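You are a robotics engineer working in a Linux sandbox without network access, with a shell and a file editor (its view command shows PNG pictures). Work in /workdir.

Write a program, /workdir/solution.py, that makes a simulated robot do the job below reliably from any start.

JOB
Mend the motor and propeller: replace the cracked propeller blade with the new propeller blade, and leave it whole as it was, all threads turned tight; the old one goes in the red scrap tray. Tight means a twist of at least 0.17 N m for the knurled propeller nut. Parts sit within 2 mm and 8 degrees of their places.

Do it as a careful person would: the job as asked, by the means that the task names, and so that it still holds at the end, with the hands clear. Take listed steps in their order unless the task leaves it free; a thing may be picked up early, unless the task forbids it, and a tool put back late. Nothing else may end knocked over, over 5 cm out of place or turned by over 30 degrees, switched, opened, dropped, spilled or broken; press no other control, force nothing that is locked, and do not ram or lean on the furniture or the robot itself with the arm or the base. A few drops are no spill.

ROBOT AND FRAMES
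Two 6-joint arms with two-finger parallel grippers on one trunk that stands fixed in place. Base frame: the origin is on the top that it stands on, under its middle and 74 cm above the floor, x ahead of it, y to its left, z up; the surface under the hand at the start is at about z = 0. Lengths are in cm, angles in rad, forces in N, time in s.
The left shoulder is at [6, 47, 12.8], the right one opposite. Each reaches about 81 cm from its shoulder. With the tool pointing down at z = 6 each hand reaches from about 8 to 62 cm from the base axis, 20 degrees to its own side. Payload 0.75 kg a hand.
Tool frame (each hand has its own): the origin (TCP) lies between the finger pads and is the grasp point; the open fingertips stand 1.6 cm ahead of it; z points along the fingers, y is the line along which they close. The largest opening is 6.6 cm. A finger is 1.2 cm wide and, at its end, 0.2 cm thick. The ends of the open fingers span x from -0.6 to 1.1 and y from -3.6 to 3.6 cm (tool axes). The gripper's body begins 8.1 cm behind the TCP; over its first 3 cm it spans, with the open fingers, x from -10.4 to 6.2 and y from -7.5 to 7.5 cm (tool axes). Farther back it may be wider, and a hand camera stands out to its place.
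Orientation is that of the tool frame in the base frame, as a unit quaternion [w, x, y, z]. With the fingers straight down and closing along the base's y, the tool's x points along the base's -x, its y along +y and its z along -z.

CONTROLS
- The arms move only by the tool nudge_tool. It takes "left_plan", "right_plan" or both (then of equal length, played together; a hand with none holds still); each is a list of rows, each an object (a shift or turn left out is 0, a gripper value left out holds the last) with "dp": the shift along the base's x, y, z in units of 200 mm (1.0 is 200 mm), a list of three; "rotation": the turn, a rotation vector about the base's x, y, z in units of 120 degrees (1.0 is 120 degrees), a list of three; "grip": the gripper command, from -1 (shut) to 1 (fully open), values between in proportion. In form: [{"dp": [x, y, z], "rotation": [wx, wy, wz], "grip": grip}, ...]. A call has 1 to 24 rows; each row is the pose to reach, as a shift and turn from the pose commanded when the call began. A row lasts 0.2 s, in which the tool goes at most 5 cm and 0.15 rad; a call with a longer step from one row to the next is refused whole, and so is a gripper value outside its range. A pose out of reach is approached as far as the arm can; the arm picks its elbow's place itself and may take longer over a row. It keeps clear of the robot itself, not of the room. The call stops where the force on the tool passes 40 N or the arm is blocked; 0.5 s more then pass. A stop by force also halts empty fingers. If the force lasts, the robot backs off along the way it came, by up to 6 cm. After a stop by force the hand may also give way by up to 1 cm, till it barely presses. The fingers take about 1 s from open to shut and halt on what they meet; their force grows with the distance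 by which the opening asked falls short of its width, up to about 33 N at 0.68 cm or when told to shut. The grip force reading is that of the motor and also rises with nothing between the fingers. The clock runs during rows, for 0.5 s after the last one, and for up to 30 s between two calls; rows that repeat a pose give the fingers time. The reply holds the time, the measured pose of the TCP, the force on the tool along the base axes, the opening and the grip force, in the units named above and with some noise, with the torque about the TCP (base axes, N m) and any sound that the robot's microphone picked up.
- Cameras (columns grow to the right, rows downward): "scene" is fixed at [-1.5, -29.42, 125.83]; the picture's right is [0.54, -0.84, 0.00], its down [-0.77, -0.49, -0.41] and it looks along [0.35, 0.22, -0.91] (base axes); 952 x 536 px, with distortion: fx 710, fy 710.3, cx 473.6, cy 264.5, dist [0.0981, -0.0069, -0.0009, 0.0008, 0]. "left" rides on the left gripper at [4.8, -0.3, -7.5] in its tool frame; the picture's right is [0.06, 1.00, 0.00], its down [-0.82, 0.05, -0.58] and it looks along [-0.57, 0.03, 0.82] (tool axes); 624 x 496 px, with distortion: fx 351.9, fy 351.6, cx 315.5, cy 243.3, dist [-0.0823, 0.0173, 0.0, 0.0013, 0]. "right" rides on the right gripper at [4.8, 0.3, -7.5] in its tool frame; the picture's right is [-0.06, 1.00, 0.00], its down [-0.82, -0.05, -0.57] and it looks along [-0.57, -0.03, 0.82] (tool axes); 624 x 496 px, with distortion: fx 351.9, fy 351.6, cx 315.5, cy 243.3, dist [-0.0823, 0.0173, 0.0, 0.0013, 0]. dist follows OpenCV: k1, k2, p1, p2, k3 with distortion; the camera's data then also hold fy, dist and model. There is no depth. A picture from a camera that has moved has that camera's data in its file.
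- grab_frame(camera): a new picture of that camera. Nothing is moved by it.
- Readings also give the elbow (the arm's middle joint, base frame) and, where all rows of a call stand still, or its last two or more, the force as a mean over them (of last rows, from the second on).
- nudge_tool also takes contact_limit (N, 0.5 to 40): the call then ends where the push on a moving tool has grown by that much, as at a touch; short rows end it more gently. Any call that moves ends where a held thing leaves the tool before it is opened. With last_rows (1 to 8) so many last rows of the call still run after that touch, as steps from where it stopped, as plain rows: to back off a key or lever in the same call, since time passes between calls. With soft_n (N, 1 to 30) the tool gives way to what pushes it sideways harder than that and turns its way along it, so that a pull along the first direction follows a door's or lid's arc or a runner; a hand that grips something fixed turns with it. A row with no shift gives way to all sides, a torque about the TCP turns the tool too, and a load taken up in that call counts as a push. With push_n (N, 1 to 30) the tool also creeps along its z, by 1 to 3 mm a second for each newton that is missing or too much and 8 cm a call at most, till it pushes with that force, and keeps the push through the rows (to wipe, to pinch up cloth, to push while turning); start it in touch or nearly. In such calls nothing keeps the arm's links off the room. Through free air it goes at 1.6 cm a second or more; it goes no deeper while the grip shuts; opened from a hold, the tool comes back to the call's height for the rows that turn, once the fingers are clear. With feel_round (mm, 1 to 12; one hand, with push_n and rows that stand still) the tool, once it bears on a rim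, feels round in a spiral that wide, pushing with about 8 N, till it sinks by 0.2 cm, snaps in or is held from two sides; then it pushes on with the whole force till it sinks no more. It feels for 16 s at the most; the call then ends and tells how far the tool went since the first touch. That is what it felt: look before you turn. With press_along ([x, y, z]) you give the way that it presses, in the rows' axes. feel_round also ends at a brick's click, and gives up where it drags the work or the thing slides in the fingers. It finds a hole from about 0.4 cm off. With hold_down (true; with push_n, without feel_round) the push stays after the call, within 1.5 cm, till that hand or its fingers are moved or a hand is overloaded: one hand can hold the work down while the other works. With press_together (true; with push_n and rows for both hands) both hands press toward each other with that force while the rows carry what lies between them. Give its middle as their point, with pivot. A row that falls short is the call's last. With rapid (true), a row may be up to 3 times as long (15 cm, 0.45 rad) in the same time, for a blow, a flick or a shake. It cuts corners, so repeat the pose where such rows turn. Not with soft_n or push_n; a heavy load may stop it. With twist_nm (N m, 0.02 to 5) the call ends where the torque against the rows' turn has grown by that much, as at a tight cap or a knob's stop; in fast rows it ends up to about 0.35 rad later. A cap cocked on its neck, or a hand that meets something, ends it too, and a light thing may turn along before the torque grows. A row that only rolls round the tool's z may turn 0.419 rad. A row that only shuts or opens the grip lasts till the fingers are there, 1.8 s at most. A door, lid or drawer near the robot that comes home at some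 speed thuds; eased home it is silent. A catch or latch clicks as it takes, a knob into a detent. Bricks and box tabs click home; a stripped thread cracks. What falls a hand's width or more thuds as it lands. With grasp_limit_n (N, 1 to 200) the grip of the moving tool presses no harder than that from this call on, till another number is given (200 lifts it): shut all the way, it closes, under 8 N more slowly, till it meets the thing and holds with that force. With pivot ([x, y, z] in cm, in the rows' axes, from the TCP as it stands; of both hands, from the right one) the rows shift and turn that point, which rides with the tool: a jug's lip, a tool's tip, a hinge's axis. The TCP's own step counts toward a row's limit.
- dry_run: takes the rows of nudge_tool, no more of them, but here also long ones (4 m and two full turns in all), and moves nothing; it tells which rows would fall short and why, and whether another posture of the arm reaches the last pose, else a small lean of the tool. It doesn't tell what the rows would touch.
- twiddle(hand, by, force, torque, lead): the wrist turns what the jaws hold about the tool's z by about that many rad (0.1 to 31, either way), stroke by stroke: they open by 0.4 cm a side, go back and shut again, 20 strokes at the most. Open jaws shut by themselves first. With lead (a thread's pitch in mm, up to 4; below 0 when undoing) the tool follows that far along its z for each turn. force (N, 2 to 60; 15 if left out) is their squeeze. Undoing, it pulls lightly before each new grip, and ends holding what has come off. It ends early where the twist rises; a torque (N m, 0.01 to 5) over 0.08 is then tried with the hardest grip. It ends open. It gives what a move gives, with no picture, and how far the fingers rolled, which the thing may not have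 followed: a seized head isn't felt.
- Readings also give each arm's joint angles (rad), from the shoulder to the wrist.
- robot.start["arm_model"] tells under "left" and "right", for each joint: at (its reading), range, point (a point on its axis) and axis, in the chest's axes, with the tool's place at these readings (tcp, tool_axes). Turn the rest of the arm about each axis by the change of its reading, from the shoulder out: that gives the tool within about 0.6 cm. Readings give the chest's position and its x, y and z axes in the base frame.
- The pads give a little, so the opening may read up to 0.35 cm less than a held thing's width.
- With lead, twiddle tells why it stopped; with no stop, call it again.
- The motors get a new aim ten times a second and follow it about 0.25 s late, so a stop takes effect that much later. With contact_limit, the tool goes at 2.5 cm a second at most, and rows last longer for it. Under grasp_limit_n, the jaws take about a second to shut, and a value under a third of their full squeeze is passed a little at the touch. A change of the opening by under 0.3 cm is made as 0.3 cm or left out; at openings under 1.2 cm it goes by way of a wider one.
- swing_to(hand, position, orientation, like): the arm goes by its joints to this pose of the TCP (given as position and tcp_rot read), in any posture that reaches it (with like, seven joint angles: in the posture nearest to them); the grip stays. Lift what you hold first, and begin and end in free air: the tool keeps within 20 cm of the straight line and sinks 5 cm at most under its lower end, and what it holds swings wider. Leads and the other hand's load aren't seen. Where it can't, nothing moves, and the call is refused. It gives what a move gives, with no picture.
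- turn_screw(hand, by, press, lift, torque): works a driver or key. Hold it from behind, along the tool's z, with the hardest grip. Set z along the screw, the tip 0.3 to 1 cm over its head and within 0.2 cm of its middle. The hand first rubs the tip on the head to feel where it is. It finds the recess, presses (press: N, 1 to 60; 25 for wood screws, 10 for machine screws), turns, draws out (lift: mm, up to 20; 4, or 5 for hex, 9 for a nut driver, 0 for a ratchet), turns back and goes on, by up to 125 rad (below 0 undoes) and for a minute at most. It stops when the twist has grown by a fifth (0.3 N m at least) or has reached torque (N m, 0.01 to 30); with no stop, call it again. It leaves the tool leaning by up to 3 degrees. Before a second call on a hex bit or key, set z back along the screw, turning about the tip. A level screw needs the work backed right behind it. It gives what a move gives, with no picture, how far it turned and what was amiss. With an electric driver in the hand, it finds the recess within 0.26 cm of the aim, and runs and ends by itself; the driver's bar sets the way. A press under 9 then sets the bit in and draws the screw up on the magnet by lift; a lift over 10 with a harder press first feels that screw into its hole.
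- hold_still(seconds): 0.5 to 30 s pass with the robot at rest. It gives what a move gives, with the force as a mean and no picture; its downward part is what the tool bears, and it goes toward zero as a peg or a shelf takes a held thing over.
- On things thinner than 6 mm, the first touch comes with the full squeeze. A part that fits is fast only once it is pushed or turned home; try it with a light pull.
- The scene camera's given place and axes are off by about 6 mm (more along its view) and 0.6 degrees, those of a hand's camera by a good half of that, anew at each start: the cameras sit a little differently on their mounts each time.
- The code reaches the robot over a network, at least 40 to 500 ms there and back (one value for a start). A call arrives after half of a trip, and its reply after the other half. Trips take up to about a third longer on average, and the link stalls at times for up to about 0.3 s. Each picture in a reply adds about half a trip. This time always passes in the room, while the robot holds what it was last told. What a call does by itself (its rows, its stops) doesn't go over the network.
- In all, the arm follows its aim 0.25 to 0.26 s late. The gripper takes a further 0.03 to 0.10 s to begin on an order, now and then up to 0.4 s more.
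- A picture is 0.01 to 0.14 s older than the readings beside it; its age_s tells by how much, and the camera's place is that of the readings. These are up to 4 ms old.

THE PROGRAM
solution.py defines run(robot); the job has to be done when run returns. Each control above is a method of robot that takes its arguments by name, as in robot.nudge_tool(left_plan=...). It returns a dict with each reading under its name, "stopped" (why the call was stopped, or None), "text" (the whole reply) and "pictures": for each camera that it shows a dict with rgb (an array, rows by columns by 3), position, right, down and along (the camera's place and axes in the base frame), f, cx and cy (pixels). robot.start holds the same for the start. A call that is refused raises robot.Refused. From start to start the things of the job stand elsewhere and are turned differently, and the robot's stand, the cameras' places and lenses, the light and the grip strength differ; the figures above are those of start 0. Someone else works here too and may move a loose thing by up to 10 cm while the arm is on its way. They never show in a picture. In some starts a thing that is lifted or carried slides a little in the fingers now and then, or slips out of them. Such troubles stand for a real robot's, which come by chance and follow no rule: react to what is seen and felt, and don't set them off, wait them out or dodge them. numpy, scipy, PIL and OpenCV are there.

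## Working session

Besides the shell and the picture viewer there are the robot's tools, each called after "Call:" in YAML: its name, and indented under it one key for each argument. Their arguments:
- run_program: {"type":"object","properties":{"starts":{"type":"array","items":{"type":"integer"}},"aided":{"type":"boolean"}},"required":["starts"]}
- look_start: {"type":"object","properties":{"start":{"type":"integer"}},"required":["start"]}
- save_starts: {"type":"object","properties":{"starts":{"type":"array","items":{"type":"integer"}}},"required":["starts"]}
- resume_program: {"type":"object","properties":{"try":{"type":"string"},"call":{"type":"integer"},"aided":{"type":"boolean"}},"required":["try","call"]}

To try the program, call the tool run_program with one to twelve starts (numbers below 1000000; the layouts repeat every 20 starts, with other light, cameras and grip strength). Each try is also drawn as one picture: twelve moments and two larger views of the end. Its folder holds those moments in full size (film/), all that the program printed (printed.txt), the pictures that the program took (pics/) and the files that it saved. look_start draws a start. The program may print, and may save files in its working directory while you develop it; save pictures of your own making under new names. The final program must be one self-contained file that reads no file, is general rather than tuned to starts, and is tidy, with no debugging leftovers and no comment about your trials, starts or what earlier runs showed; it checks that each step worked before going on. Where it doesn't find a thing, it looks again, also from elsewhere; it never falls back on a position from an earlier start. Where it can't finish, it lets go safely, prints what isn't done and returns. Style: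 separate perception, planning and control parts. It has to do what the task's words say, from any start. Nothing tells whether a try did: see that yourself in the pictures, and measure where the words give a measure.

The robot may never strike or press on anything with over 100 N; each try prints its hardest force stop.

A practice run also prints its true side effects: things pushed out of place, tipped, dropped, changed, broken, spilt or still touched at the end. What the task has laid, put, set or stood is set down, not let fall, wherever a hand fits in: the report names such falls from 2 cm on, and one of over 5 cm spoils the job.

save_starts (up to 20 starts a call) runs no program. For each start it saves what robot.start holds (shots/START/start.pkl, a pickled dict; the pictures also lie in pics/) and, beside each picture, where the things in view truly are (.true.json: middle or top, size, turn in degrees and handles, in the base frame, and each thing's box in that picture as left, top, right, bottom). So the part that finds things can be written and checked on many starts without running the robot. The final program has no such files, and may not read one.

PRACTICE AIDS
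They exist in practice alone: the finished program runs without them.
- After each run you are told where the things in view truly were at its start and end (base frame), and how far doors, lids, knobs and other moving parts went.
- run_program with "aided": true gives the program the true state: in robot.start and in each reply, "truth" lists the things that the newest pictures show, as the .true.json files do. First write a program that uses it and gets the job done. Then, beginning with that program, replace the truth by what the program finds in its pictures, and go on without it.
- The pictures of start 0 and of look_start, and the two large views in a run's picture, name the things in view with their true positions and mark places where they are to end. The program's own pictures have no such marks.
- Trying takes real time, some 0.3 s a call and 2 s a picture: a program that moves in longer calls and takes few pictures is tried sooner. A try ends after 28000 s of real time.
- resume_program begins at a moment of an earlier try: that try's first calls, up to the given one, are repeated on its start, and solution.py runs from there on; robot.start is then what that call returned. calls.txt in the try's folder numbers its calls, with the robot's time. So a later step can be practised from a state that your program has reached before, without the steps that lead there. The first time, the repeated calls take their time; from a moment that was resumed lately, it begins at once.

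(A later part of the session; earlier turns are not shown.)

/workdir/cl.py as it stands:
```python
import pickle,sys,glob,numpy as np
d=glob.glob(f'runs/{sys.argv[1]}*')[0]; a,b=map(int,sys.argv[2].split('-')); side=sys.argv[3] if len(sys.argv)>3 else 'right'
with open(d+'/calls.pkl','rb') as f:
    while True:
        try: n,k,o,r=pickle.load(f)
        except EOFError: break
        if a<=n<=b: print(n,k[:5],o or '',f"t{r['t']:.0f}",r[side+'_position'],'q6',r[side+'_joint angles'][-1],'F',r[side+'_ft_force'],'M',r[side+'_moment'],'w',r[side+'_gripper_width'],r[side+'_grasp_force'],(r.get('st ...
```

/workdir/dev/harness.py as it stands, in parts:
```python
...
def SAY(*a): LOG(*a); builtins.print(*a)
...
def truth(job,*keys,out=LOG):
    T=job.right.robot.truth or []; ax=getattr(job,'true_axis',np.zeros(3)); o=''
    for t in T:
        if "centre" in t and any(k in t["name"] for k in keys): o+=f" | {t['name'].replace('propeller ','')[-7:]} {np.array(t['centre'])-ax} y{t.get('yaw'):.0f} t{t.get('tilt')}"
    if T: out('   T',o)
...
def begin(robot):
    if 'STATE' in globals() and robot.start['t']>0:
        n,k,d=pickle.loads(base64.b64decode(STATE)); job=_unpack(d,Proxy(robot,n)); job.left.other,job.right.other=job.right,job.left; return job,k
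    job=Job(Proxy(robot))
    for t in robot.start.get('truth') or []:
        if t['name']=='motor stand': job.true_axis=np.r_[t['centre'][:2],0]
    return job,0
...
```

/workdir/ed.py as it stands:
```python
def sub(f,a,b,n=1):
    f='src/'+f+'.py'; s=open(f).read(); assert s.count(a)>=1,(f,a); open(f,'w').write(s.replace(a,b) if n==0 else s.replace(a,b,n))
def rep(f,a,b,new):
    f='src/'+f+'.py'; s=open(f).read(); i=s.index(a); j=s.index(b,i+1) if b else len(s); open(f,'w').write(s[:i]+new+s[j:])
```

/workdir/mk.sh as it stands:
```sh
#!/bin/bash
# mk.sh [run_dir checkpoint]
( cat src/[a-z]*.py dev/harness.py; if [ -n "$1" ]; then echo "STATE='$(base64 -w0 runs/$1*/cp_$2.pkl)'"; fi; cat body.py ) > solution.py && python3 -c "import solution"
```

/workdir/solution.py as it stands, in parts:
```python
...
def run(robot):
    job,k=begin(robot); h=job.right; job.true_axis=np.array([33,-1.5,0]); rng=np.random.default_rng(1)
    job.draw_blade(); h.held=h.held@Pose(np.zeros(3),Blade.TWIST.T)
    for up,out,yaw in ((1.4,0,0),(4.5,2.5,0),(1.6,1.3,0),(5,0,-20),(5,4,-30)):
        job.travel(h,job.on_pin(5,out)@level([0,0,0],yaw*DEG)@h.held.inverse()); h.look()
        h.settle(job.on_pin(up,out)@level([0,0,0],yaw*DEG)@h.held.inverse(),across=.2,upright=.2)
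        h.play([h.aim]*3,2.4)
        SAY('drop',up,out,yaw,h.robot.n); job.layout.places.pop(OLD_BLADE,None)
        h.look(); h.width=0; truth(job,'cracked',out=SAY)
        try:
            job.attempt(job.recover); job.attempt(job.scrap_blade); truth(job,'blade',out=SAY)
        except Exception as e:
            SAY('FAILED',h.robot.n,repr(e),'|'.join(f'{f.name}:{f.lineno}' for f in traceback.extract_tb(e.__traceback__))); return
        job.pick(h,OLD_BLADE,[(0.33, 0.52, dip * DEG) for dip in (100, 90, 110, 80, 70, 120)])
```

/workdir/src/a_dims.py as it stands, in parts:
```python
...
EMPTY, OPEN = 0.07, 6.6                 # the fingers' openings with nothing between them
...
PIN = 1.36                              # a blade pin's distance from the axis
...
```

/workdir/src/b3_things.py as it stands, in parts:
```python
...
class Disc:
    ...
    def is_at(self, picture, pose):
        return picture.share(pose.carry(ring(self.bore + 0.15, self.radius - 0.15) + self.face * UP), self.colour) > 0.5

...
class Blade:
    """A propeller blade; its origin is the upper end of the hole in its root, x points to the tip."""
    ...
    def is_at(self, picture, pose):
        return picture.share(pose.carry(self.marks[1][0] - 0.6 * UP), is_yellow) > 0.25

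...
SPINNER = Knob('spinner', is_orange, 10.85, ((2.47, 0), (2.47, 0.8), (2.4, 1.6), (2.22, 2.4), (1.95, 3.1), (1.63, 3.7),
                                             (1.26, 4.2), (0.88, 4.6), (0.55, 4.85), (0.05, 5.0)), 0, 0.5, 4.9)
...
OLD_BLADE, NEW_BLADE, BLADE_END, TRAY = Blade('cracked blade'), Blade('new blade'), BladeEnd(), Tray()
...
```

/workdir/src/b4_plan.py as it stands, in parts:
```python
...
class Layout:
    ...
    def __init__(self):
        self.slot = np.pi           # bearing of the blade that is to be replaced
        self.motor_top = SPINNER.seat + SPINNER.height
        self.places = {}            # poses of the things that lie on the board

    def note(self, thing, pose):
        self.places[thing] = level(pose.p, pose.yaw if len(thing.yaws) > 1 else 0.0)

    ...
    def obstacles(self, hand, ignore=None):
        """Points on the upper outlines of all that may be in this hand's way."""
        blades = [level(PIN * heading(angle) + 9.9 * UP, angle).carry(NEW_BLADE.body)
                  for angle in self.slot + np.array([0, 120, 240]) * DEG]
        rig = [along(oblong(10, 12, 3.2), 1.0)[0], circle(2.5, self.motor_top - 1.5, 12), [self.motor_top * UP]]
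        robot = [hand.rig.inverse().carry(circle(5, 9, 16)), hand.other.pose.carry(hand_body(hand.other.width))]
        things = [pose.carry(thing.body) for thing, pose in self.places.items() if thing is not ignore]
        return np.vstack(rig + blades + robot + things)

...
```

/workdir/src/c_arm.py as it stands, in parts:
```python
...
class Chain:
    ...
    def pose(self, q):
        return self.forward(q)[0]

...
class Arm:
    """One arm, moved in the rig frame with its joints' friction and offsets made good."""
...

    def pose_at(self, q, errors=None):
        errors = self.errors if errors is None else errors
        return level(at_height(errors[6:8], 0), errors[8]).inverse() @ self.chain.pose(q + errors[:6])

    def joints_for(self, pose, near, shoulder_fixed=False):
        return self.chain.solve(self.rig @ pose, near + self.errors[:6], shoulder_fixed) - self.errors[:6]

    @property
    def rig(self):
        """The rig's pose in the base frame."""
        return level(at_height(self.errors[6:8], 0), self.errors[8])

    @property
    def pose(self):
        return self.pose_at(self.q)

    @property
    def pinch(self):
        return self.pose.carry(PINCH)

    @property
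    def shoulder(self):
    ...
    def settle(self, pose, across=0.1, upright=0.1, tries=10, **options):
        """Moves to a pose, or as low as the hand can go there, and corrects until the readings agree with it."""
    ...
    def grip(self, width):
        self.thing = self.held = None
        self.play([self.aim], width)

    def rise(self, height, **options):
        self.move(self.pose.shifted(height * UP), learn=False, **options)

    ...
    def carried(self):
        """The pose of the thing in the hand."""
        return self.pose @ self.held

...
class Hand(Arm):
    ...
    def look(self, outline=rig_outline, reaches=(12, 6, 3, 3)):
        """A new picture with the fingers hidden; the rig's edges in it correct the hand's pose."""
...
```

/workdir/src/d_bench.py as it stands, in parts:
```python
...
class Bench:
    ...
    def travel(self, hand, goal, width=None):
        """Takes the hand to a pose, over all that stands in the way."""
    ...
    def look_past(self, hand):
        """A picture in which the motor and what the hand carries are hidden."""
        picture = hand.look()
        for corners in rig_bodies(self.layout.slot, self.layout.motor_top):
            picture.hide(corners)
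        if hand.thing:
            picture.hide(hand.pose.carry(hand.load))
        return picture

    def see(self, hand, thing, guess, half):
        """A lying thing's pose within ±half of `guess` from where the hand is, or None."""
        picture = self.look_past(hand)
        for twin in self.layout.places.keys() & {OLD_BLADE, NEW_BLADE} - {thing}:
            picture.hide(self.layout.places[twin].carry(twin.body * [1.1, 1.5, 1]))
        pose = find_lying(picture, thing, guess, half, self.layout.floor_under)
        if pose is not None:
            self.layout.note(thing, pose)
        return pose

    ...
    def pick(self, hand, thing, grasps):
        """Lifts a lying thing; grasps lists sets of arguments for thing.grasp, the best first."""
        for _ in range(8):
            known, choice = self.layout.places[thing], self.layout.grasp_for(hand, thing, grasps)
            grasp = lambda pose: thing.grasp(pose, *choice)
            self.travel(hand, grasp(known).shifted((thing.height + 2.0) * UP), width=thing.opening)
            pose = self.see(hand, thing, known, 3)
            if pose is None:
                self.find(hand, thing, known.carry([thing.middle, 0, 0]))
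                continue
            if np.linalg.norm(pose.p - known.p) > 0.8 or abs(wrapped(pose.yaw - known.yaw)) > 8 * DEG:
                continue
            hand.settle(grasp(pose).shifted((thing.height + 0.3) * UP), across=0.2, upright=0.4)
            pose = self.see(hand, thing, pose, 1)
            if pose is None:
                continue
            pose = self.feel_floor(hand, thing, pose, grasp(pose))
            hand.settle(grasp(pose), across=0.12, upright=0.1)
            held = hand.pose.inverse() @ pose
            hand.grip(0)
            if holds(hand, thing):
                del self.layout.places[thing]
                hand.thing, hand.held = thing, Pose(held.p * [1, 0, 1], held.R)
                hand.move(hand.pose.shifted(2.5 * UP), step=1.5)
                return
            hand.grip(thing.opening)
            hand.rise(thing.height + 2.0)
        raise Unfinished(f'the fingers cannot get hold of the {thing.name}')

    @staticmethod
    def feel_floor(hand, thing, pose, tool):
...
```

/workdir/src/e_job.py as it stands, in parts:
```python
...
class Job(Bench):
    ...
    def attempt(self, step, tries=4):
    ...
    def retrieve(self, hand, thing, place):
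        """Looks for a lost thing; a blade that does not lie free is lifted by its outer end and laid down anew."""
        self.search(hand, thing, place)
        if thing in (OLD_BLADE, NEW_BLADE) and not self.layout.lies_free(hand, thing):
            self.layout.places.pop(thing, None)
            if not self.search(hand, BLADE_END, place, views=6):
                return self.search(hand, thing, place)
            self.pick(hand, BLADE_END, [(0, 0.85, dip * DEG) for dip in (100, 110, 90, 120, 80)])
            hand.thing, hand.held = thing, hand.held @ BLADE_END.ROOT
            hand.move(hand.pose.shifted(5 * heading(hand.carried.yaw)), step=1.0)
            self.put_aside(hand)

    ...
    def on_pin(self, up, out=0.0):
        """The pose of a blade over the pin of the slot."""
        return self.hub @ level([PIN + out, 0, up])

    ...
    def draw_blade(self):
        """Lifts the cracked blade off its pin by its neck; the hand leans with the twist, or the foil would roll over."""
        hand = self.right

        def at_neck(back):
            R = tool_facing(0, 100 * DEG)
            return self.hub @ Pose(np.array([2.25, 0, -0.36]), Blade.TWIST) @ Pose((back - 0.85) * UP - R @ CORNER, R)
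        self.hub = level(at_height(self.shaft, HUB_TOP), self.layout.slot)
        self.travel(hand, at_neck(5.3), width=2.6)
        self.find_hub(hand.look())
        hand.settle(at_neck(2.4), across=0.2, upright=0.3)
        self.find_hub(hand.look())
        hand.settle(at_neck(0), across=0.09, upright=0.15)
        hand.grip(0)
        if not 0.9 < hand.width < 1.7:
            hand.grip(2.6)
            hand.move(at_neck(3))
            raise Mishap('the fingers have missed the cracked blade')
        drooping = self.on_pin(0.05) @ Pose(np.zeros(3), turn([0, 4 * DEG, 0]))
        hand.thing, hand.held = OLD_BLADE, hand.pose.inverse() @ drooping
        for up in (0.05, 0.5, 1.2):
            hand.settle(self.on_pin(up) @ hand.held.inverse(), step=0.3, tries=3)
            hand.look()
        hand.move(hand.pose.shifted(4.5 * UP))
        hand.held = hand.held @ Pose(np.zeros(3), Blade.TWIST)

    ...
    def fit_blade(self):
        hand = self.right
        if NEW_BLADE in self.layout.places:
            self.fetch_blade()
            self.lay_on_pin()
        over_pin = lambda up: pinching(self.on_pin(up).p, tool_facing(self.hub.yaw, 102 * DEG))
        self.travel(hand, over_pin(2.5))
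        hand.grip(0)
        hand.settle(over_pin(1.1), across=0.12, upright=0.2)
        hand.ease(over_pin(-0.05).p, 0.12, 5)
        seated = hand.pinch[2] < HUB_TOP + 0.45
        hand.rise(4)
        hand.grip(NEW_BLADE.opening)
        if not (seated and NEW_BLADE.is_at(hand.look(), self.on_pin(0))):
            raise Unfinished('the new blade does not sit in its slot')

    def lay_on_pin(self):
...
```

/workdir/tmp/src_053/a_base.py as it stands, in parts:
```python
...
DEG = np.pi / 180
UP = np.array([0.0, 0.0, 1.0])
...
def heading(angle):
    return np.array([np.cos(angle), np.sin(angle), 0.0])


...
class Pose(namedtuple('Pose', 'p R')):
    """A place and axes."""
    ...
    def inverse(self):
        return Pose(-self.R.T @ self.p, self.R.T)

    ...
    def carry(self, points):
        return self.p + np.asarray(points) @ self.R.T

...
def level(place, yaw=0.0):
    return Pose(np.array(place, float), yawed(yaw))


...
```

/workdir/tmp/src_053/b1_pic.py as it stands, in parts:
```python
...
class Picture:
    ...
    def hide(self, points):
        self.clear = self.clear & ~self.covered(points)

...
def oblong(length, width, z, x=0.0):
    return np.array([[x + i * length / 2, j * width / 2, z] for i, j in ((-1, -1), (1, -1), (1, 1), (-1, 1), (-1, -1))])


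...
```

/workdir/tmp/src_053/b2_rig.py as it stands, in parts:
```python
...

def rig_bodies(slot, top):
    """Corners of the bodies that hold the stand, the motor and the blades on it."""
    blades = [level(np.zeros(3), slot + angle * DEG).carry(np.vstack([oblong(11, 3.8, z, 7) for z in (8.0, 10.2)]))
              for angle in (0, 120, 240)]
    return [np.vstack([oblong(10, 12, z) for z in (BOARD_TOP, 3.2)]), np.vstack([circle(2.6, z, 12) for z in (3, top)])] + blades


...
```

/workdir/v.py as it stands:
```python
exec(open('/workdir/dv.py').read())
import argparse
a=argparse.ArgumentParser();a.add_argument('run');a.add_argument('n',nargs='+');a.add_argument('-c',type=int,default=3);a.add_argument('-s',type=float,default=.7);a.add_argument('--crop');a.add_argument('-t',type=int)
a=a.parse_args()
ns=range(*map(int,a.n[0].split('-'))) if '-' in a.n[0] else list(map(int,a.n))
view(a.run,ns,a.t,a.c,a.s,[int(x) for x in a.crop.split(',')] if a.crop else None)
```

View /workdir/tmp/m.png

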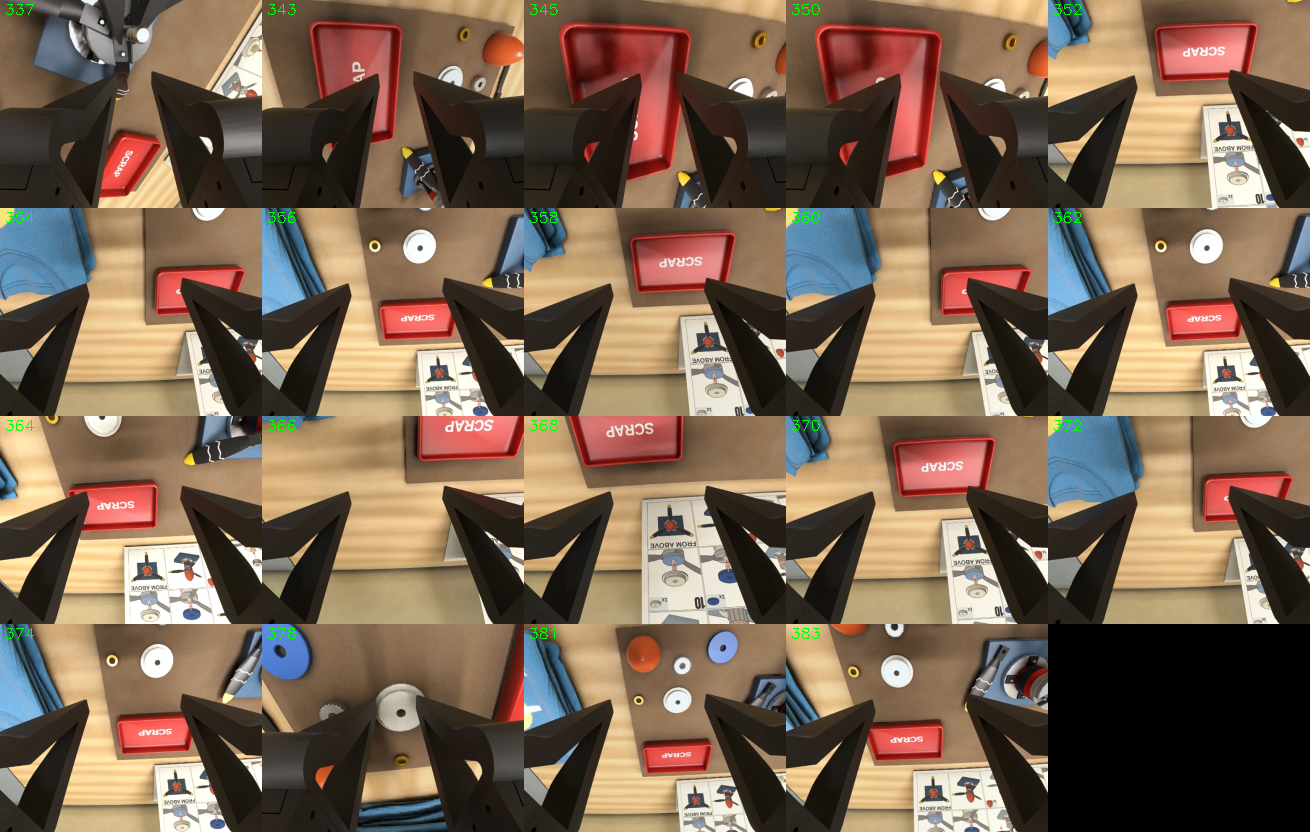

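```bash
cd /workdir && grep -n "rig_bodies" src/*.py && sed -n 67,73p src/b1_pic.py && python3 - <<'EOF'
exec(open('ed.py').read())
sub('b2_rig','''def rig_bodies(slot, top):
    """Corners of the bodies that hold the stand, the motor and the blades on it."""
    blades = [level(np.zeros(3), slot + angle * DEG).carry(np.vstack([oblong(11, 3.8, z, 7) for z in (8.0, 10.2)]))
              for angle in (0, 120, 240)]
''','''def rig_bodies(bearings, top):
    """Corners of the bodies that hold the stand, the motor and the blades on it."""
    blades = [level(np.zeros(3), angle).carry(np.vstack([oblong(11, 3.8, z, 7) for z in (8.0, 10.2)])) for angle in bearings]
''')
sub('d_bench','rig_bodies(self.layout.slot,','rig_bodies(self.layout.blades,')
sub('d_bench','''        for twin in self.layout.places.keys() & {OLD_BLADE, NEW_BLADE} - {thing}:
            picture.hide(self.layout.places[twin].carry(twin.body * [1.1, 1.5, 1]))
''','''        if isinstance(thing, Blade):    # the other blade, or a row of small parts, would pass for it
            for other in self.layout.places.keys() - {thing, TRAY}:
                picture.hide(self.layout.places[other].carry(other.body * [1.1, 1.3, 1]))
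''')
sub('b4_plan','''        self.motor_top = SPINNER''','''        self.gap = False            # whether its slot is empty
        self.motor_top = SPINNER''')
sub('b4_plan','''    def note(self, thing, pose):
''','''    @property
    def blades(self):
        """The bearings of the blades on the hub."""
        return self.slot + np.array([120, 240] if self.gap else [0, 120, 240]) * DEG

    def note(self, thing, pose):
''')
sub('b4_plan','''        blades = [level(PIN * heading(angle) + 9.9 * UP, angle).carry(NEW_BLADE.body)
                  for angle in self.slot + np.array([0, 120, 240]) * DEG]
''','''        blades = [level(PIN * heading(angle) + 9.9 * UP, angle).carry(NEW_BLADE.body) for angle in self.blades]
''')
sub('e_job','''        hand.thing, hand.held = OLD_BLADE, hand.pose.inverse() @ drooping
''','''        hand.thing, hand.held, self.layout.gap = OLD_BLADE, hand.pose.inverse() @ drooping, True
''')
sub('e_job','''            self.lay_on_pin()
''','''            self.lay_on_pin()
        self.layout.gap = False
''')
sub('e_job','''                hand.grip(thing.opening)
                hand.rise(3)
                self.retrieve(hand, thing, place)
''','''                hand.grip(thing.opening)
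                hand.rise(4, width=OPEN)
                if not (self.layout.gap and isinstance(thing, Blade) and thing.is_at(hand.look(), self.on_pin(0))):
                    self.retrieve(hand, thing, place)
''')
s=open('body.py').read()
s=s.replace("job,k=begin(robot);","job,k=begin(robot); job.layout.gap=False;")
s=s.replace("h.look(); h.width=0;","h.look(); c=Arm.carries; Arm.carries=False; rt=job.retrieve\n        def again(*a): Arm.carries=c; rt(*a)\n        job.retrieve=again; job.pressing,pr=None,job.pressing; h.thing,th=None,h.thing; h.thing=th; g=h.grip\n       ")
open('body.py','w').write(s)
EOF
cat > body.py <<'EOF'
def run(robot):
    job,k=begin(robot); job.layout.gap=False; h=job.right; job.true_axis=np.array([33,-1.5,0])
    job.draw_blade(); h.held=h.held@Pose(np.zeros(3),Blade.TWIST.T)
    for up,out,yaw in ((1.4,0,0),(4.5,2.5,0),(1.6,1.3,0),(5,0,-20),(5,4,-30)):
        job.travel(h,job.on_pin(5,out)@level([0,0,0],yaw*DEG)@h.held.inverse()); h.look()
        h.settle(job.on_pin(up,out)@level([0,0,0],yaw*DEG)@h.held.inverse(),across=.2,upright=.2)
        place=h.carried.carry([3.5,0,0]); h.grip(2.8); h.rise(4,width=OPEN); P=h.look()
        SAY('drop',up,out,yaw,h.robot.n,OLD_BLADE.is_at(P,job.on_pin(0))); truth(job,'cracked',out=SAY)
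        try:
            job.retrieve(h,OLD_BLADE,place); job.attempt(job.scrap_blade); truth(job,'blade',out=SAY)
        except Exception as e:
            SAY('FAILED',h.robot.n,repr(e),'|'.join(f'{f.name}:{f.lineno}' for f in traceback.extract_tb(e.__traceback__))); return
        if OLD_BLADE not in job.layout.places: return
        job.pick(h,OLD_BLADE,[(0.33, 0.52, dip * DEG) for dip in (100, 90, 110, 80, 70, 120)])
EOF
./mk.sh 052_start100 11
```

```text
src/b2_rig.py:31:def rig_bodies(slot, top):
src/d_bench.py:51:        for corners in rig_bodies(self.layout.slot, self.layout.motor_top):
    def share(self, points, colour):
        """The share of these points, as far as they are in view, that has the colour."""
        pixels = self.project(points)[None]
        shown = self.shows(pixels)
        return (colour(self.tone(self.colours(pixels))) * shown).sum() / max(shown.sum(), 0.2 * len(points))

    def plan_view(self, middle, half, cell):
```

Call:
resume_program:
  try: "052_start100"
  call: 308
  aided: true

```text
start 100: the program ran to its end; ended at 479 s after 50 calls; force stops 0; side effects: motor bell is still touched; prop blade is still touched; picture: runs/061_start100/film.png
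truly, at the start (base frame, cm): black cross mount middle [33.0, -1.5, 4.8], turned -90.0 degrees; red motor bell middle [33.0, -1.5, 8.8], turned -90.0 degrees; silver drive collar middle [33.0, -1.5, 8.2], turned -90.0 degrees; grey propeller hub middle [33.0, -1.5, 9.2], turned -180.0 degrees; propeller blade middle [41.5, 16.4, 1.5], turned -90.0 degrees; propeller blade middle [36.1, -6.8, 9.3], turned -60.0 degrees; propeller blade middle [36.1, 3.8, 9.3], turned 60.0 degrees; white spinner back plate middle [33.0, -1.5, 10.9], turned -90.0 degrees; orange spinner middle [33.0, -1.5, 13.3], turned -90.0 degrees; cracked propeller blade middle [26.9, -1.5, 9.3], turned -180.0 degrees; red scrap tray top [45.5, -20.5, 1.6], turned 90.0 degrees; motor stand middle [33.0, -1.5, 3.0], turned -90.0 degrees; motor building board middle [37.0, -1.5, 0.6], turned -90.0 degrees; red scrap tray middle [45.5, -20.5, 2.3], turned -90.0 degrees; motor leaflet middle [66.6, 1.0, 13.3], turned -89.0 degrees; blue club t-shirt middle [30.1, -48.2, 5.3], its own corners (two of the hem, then the upper outer ends) [[42.1, -46.1, 5.5], [41.7, -52.6, 5.0], [33.0, -55.2, 5.1], [33.5, -41.0, 5.3]], the middle of its top edge [42.6, -48.2, 4.9], 27% lying open
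truly, at the end (base frame, cm): black cross mount middle [32.9, -1.4, 4.8], turned -90.0 degrees; red motor bell middle [32.8, -1.3, 8.8], turned 31.0 degrees; silver drive collar middle [32.9, -1.4, 8.2], turned 31.0 degrees; grey propeller hub middle [32.9, -1.4, 9.2], turned -59.0 degrees; propeller blade middle [16.3, -20.5, 0.3], turned -91.0 degrees; propeller blade middle [35.7, 4.1, 9.2], turned 63.0 degrees; propeller blade middle [26.8, -1.6, 9.1], turned -178.0 degrees; blue hub plate middle [23.4, -14.0, 1.6], turned 31.0 degrees; white spinner back plate middle [31.8, -20.5, 1.7], turned 31.0 degrees; brass washer middle [31.2, -27.3, 1.5], turned 31.0 degrees; knurled propeller nut middle [25.6, -19.9, 1.8], turned 104.0 degrees; orange spinner middle [23.7, -25.7, 3.7], turned 30.0 degrees; cracked propeller blade middle [39.7, -4.5, 1.5], turned -92.0 degrees; motor stand middle [33.0, -1.4, 3.0], turned -90.0 degrees; motor building board middle [37.0, -1.5, 0.6], turned -90.0 degrees; red scrap tray middle [45.5, -20.5, 2.3], turned -90.0 degrees
drop 1.4 0 0 338 False
   T  | d blade [ 3.8 -4.5  5.3] y-57 t48
FAILED 358 Mishap('a part has slipped out of the fingers') run:2006|retrieve:1388|pick:1288|move:1060|follow:1046|play:1029
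```

```bash
cd /workdir && cat runs/061_start100/log.txt | cut -c1-170; python3 cl.py 061_start100 346-358 | cut -c1-130; python3 v.py 061 338-385 -t 100 -c 5 -s 0.42
```

```text
   311 hub [-0.1   0.04  9.8 ] -58.27
   314 hub [-0.01  0.03  9.8 ] -58.52
   319 grip r 1.44
drop 1.4 0 0 338 False
   T  | d blade [ 3.8 -4.5  5.3] y-57 t48
   341 see cracked blade 20 (array([6.36, 1.31, 2.07]), -90)
   343 see end of the blade 20 (array([ 6.28, -7.24,  2.07]), -84)
   346 see end of the blade 3 (array([ 6.44, -7.21,  2.06]), -91)
   348 see end of the blade 1 (array([ 6.31, -7.16,  2.07]), -81)
   355 ease False err [ 0.02 -0.14  1.32] push 3.71 pinch [ 6.33 -7.3   1.34]
   355 floor [0.   0.01 0.07]
   357 grip r 0.19
FAILED 358 Mishap('a part has slipped out of the fingers') run:2006|retrieve:1388|pick:1288|move:1060|follow:1046|play:1029
347 nudge  t467 [39.81, -9.73, 5.6] q6 2.098 F [1.5, 0.9, 3.6] M [-0.03, 0.14, 0.01] w 3.8 0.0 
349 nudge  t469 [39.67, -9.81, 3.6] q6 1.883 F [-5.7, -3.1, 0.4] M [0.04, -0.1, -0.07] w 3.8 0.0 
350 nudge  t470 [39.93, -9.81, 3.79] q6 1.881 F [-3.2, -2.4, -2.0] M [0.06, -0.11, -0.06] w 3.8 0.0 
351 nudge  t471 [39.98, -9.77, 3.8] q6 1.881 F [0.2, 0.0, 0.1] M [-0.09, 0.11, 0.07] w 3.8 0.0 
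352 nudge  t472 [39.98, -9.76, 3.79] q6 1.881 F [-2.4, -1.2, 2.2] M [-0.02, 0.03, 0.06] w 3.8 0.0 
353 nudge  t473 [39.99, -9.75, 3.76] q6 1.881 F [1.1, 1.3, 2.6] M [-0.13, 0.09, 0.08] w 3.8 0.0 
354 nudge  t474 [39.85, -9.88, 3.4] q6 1.881 F [-6.0, -3.7, 0.4] M [0.1, -0.17, -0.05] w 3.8 0.0 
355 nudge  t475 [39.92, -9.81, 3.41] q6 1.881 F [-6.8, -4.5, 4.5] M [-0.05, -0.09, 0.03] w 3.76 0.0 
356 nudge  t476 [39.94, -9.67, 3.44] q6 1.881 F [0.9, -0.8, 0.2] M [-0.12, 0.14, 0.1] w 3.8 0.0 
357 nudge  t478 [39.82, -9.54, 4.03] q6 1.88 F [-3.4, -4.0, 6.6] M [-0.06, 0.1, 0.1] w 0.19 33.1 
358 nudge  t479 [39.86, -9.67, 6.46] q6 1.913 F [-0.9, -1.2, -4.2] M [0.05, -0.11, -0.03] w 0.0 25.9 
```

View /workdir/tmp/m.png

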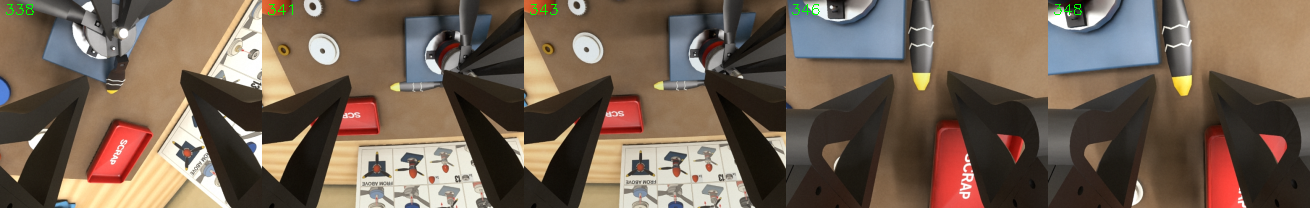

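```bash
cd /workdir && python3 - <<'EOF'
exec(open('ed.py').read())
sub('e_job','''            self.pick(hand, BLADE_END, [(0, 0.85, dip * DEG) for dip in (100, 110, 90, 120, 80)])
            hand.thing, hand.held = thing, hand.held @ BLADE_END.ROOT
''','''            try:
                self.pick(hand, BLADE_END, [(0, 1.0, dip * DEG) for dip in (100, 110, 90, 120, 80)])
            finally:
                if hand.thing:
                    hand.thing, hand.held = thing, hand.held @ BLADE_END.ROOT
''')
s=open('body.py').read()
s=s.replace("((1.4,0,0),(4.5,2.5,0),(1.6,1.3,0),(5,0,-20),(5,4,-30))","((4.5,2.5,0),(1.6,1.3,0),(5,0,-20),(5,4,-30),(1.4,0,0))")
s=s.replace("job.retrieve(h,OLD_BLADE,place); job.attempt(job.scrap_blade);","\n            try: job.retrieve(h,OLD_BLADE,place)\n            except Mishap as m: SAY(m); job.attempt(job.recover,3)\n            job.attempt(job.scrap_blade);")
open('body.py','w').write(s)
EOF
./mk.sh 052_start100 11
```

```text
(no output)
```

Call:
resume_program:
  try: "052_start100"
  call: 308
  aided: true

```text
start 100: the program ran to its end; ended at 461 s after 39 calls; force stops 0; side effects: motor bell is still touched; prop blade is still touched; prop blade is still touched; picture: runs/062_start100/film.png
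truly, at the start (base frame, cm): black cross mount middle [33.0, -1.5, 4.8], turned -90.0 degrees; red motor bell middle [33.0, -1.5, 8.8], turned -90.0 degrees; silver drive collar middle [33.0, -1.5, 8.2], turned -90.0 degrees; grey propeller hub middle [33.0, -1.5, 9.2], turned -180.0 degrees; propeller blade middle [41.5, 16.4, 1.5], turned -90.0 degrees; propeller blade middle [36.1, -6.8, 9.3], turned -60.0 degrees; propeller blade middle [36.1, 3.8, 9.3], turned 60.0 degrees; white spinner back plate middle [33.0, -1.5, 10.9], turned -90.0 degrees; orange spinner middle [33.0, -1.5, 13.3], turned -90.0 degrees; cracked propeller blade middle [26.9, -1.5, 9.3], turned -180.0 degrees; red scrap tray top [45.5, -20.5, 1.6], turned 90.0 degrees; motor stand middle [33.0, -1.5, 3.0], turned -90.0 degrees; motor building board middle [37.0, -1.5, 0.6], turned -90.0 degrees; red scrap tray middle [45.5, -20.5, 2.3], turned -90.0 degrees; motor leaflet middle [66.6, 1.0, 13.3], turned -89.0 degrees; blue club t-shirt middle [30.1, -48.2, 5.3], its own corners (two of the hem, then the upper outer ends) [[42.1, -46.1, 5.5], [41.7, -52.6, 5.0], [33.0, -55.2, 5.1], [33.5, -41.0, 5.3]], the middle of its top edge [42.6, -48.2, 4.9], 27% lying open
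truly, at the end (base frame, cm): black cross mount middle [32.9, -1.4, 4.8], turned -90.0 degrees; red motor bell middle [32.8, -1.4, 8.8], turned 31.0 degrees; silver drive collar middle [32.9, -1.4, 8.2], turned 30.0 degrees; grey propeller hub middle [32.8, -1.4, 9.2], turned -61.0 degrees; propeller blade middle [16.3, -20.5, 0.3], turned -91.0 degrees; propeller blade middle [35.8, 4.0, 9.2], turned 62.0 degrees; propeller blade middle [26.7, -1.5, 9.1], turned -178.0 degrees; blue hub plate middle [23.4, -14.0, 1.6], turned 31.0 degrees; white spinner back plate middle [31.8, -20.5, 1.7], turned 31.0 degrees; brass washer middle [31.2, -27.3, 1.5], turned 31.0 degrees; knurled propeller nut middle [25.6, -20.0, 1.8], turned 104.0 degrees; orange spinner middle [23.7, -25.7, 3.7], turned 30.0 degrees; cracked propeller blade middle [39.0, -9.0, 1.5], turned -86.0 degrees; red scrap tray top [45.5, -20.5, 1.6], turned 90.0 degrees; motor stand middle [33.0, -1.5, 3.0], turned -90.0 degrees; motor building board middle [37.0, -1.5, 0.6], turned -90.0 degrees
drop 4.5 2.5 0 343 False
   T  | d blade [ 6.  -7.5  1.5] y-86 t5
FAILED 347 NoRoom('there is no room for the hand') run:2010|retrieve:1389|pick:1268|grasp_for:795|best_of:731
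```

```bash
cd /workdir && ls && wc -l src/* && cat body.py && cat body_drive.py && cat mk.sh fin.sh && ls runs | tail -15
```

```text
an1.py
an10.py
an11.py
an12.py
an13.py
an14.py
an15.py
an16.py
an17.py
an18.py
an19.py
an2.py
an20.py
an21.py
an22.py
an23.py
an24.py
an25.py
an26.py
an27.py
an28.py
an29.py
an29b.py
an3.py
an30.py
an31.py
an32.py
an33.py
an34.py
an35.py
an36.py
an37.py
an38.py
an39.py
an4.py
an40.py
an41.py
an42.py
an43.py
an5.py
an6.py
an7.py
an8.py
an9.py
body.py
body_drive.py
cl.py
cq.py
dev
dev.py
dev1.py
dev2.py
dv.py
ed.py
ex.py
fin.sh
fing.py
fz.py
kin0.py
lib0.py
mk.sh
mont.py
pics
plot.py
runs
sh.py
shots
solution.py
src
src_old
start0
tau.py
tmp
tr.py
trm.py
v.py
vis0.py
vis1.py
  107 src/a_base.py
   25 src/a_dims.py
  250 src/b1_pic.py
  101 src/b2_rig.py
  228 src/b3_things.py
  149 src/b4_plan.py
  324 src/c_arm.py
  131 src/d_bench.py
  568 src/e_job.py
   11 src/f_run.py
 1894 total
def run(robot):
    job,k=begin(robot); job.layout.gap=False; h=job.right; job.true_axis=np.array([33,-1.5,0])
    job.draw_blade(); h.held=h.held@Pose(np.zeros(3),Blade.TWIST.T)
    for up,out,yaw in ((4.5,2.5,0),(1.6,1.3,0),(5,0,-20),(5,4,-30),(1.4,0,0)):
        job.travel(h,job.on_pin(5,out)@level([0,0,0],yaw*DEG)@h.held.inverse()); h.look()
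        h.settle(job.on_pin(up,out)@level([0,0,0],yaw*DEG)@h.held.inverse(),across=.2,upright=.2)
        place=h.carried.carry([3.5,0,0]); h.grip(2.8); h.rise(4,width=OPEN); P=h.look()
        SAY('drop',up,out,yaw,h.robot.n,OLD_BLADE.is_at(P,job.on_pin(0))); truth(job,'cracked',out=SAY)
        try:
            
            try: job.retrieve(h,OLD_BLADE,place)
            except Mishap as m: SAY(m); job.attempt(job.recover,3)
            job.attempt(job.scrap_blade); truth(job,'blade',out=SAY)
        except Exception as e:
            SAY('FAILED',h.robot.n,repr(e),'|'.join(f'{f.name}:{f.lineno}' for f in traceback.extract_tb(e.__traceback__))); return
        if OLD_BLADE not in job.layout.places: return
        job.pick(h,OLD_BLADE,[(0.33, 0.52, dip * DEG) for dip in (100, 90, 110, 80, 70, 120)])
def run(robot):
    drive(robot,99,lambda job,k: truth(job,'ller blade','propeller hub','bell') if k in (2,9,11,13,16,21) else None)
#!/bin/bash
# mk.sh [run_dir checkpoint]
( cat src/[a-z]*.py dev/harness.py; if [ -n "$1" ]; then echo "STATE='$(base64 -w0 runs/$1*/cp_$2.pkl)'"; fi; cat body.py ) > solution.py && python3 -c "import solution"
#!/bin/bash
cat src/[a-z]*.py > solution.py && python3 -c "import solution" && wc solution.py
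053_start116
053_start117
053_start118
053_start119
054_start111
054_start112
054_start115
055_start112
056_start115
057_start115
058_start115
059_start100
060_start100
061_start100
062_start100
```

```bash
cd /workdir && cat src/d_bench.py
```

```text
# ---------------------------------------------------------------------------
# Control: finding, fetching and setting down things
# ---------------------------------------------------------------------------
def holds(hand, thing):
    """Whether the shut fingers have this thing between them."""
    return thing.narrowest < hand.width < thing.width + 0.18


class Bench:
    """Both hands at the board."""

    def __init__(self, robot):
        self.left, self.right = Hand(robot, 'left'), Hand(robot, 'right')
        self.left.other, self.right.other = self.right, self.left
        self.layout = Layout()

    def get_bearings(self):
        """Each hand finds its camera's seat and the motor, from where it stands or from round about."""
        for hand in (self.left, self.right):
            hand.anchor()
            start = hand.pose
            for shift in ([0, 0, 0], [-6, 0, 4], [0, np.sign(start.p[1]) * 8, 4], [6, 0, 4], [-12, 0, 8]):
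                if any(shift):
                    hand.move(start.shifted(shift))
                if hand.find_bearings():
                    break
            else:
                raise Unfinished('the motor is nowhere to be seen')

    def travel(self, hand, goal, width=None):
        """Takes the hand to a pose, over all that stands in the way."""
        goal = hand.within_reach(goal)
        if np.linalg.norm((goal.p - hand.pose.p)[:2]) > 1.5 or np.linalg.norm(turn_of(goal.R @ hand.pose.R.T)) > 15 * DEG:
            start, end = self.layout.route(hand, goal)
            if start.p[2] > hand.pose.p[2] + 0.3:
                hand.move(start)
            hand.swing(end, width=width)
            if end.p[2] < goal.p[2] + 0.3:
                return
        hand.move(goal, width=width)

    def withdraw(self, hand):
        """Takes a hand out of the other one's way."""
        rest = ([4.0, 33, 21], -90 * DEG) if hand is self.left else ([-8.0, -22, 21], 30 * DEG)
        if np.linalg.norm(hand.pose.p - rest[0]) > 3:
            self.travel(hand, Pose(np.array(rest[0]), tool_facing(rest[1])), width=OPEN)

    def look_past(self, hand):
        """A picture in which the motor and what the hand carries are hidden."""
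        picture = hand.look()
        for corners in rig_bodies(self.layout.blades, self.layout.motor_top):
            picture.hide(corners)
        if hand.thing:
            picture.hide(hand.pose.carry(hand.load))
        return picture

    def see(self, hand, thing, guess, half):
        """A lying thing's pose within ±half of `guess` from where the hand is, or None."""
        picture = self.look_past(hand)
        if isinstance(thing, Blade):    # the other blade, or a row of small parts, would pass for it
            for other in self.layout.places.keys() - {thing, TRAY}:
                picture.hide(self.layout.places[other].carry(other.body * [1.1, 1.3, 1]))
        pose = find_lying(picture, thing, guess, half, self.layout.floor_under)
        if pose is not None:
            self.layout.note(thing, pose)
        return pose

    def search(self, hand, thing, guess, views=14):
        """Looks over the board for a thing, first round the point `guess`; returns whether it was found."""
        self.layout.places.pop(thing, None)
        for place, station in islice(self.layout.stations(hand, guess), views):
            self.travel(hand, station, width=None if hand.thing else OPEN)
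            if self.see(hand, thing, level(place), 20) is not None:
                return True
        return False

    def find(self, hand, thing, guess):
        if not self.search(hand, thing, guess):
            raise Unfinished(f'the {thing.name} is nowhere to be seen')

    def pick(self, hand, thing, grasps):
        """Lifts a lying thing; grasps lists sets of arguments for thing.grasp, the best first."""
        for _ in range(8):
            known, choice = self.layout.places[thing], self.layout.grasp_for(hand, thing, grasps)
            grasp = lambda pose: thing.grasp(pose, *choice)
            self.travel(hand, grasp(known).shifted((thing.height + 2.0) * UP), width=thing.opening)
            pose = self.see(hand, thing, known, 3)
            if pose is None:
                self.find(hand, thing, known.carry([thing.middle, 0, 0]))
                continue
            if np.linalg.norm(pose.p - known.p) > 0.8 or abs(wrapped(pose.yaw - known.yaw)) > 8 * DEG:
                continue
            hand.settle(grasp(pose).shifted((thing.height + 0.3) * UP), across=0.2, upright=0.4)
            pose = self.see(hand, thing, pose, 1)
            if pose is None:
                continue
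            pose = self.feel_floor(hand, thing, pose, grasp(pose))
            hand.settle(grasp(pose), across=0.12, upright=0.1)
            held = hand.pose.inverse() @ pose
            hand.grip(0)
            if holds(hand, thing):
                del self.layout.places[thing]
                hand.thing, hand.held = thing, Pose(held.p * [1, 0, 1], held.R)
                hand.move(hand.pose.shifted(2.5 * UP), step=1.5)
                return
            hand.grip(thing.opening)
            hand.rise(thing.height + 2.0)
        raise Unfinished(f'the fingers cannot get hold of the {thing.name}')

    @staticmethod
    def feel_floor(hand, thing, pose, tool):
        """Lowers the open fingers on both sides of a thing just seen till they touch; returns its pose as that corrects it."""
        floor, sight = pose.p[2] - thing.origin, pose.p - (hand.pose @ hand.mount).p
        clearance = lambda tool: tool.carry(FINGER[1:3])[:, 2].min() - floor
        hand.settle(tool.shifted((0.55 - clearance(tool)) * UP), across=0.2, upright=0.3)
        hand.ease(tool.p - 1.2 * UP, 0.3)
        return pose.shifted(sight / sight[2] * np.clip(clearance(hand.pose), -0.6, 0.6))

    def set_down(self, hand, tool):
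        """Carries a thing to where the tool has this pose, lowers it till it rests and lets go."""
        thing = hand.thing
        self.travel(hand, tool.shifted(2.5 * UP))
        hand.look()
        hand.settle(tool.shifted(0.8 * UP), across=0.3, upright=0.3)
        if hand.ease(tool.p - 1.5 * UP, 0.6) or hand.pose.p[2] > tool.p[2] + 1.2:
            raise Mishap(f'the {thing.name} finds no footing')
        self.layout.note(thing, hand.carried)
        hand.grip(thing.opening)
        hand.rise(thing.height + 2.0)
```

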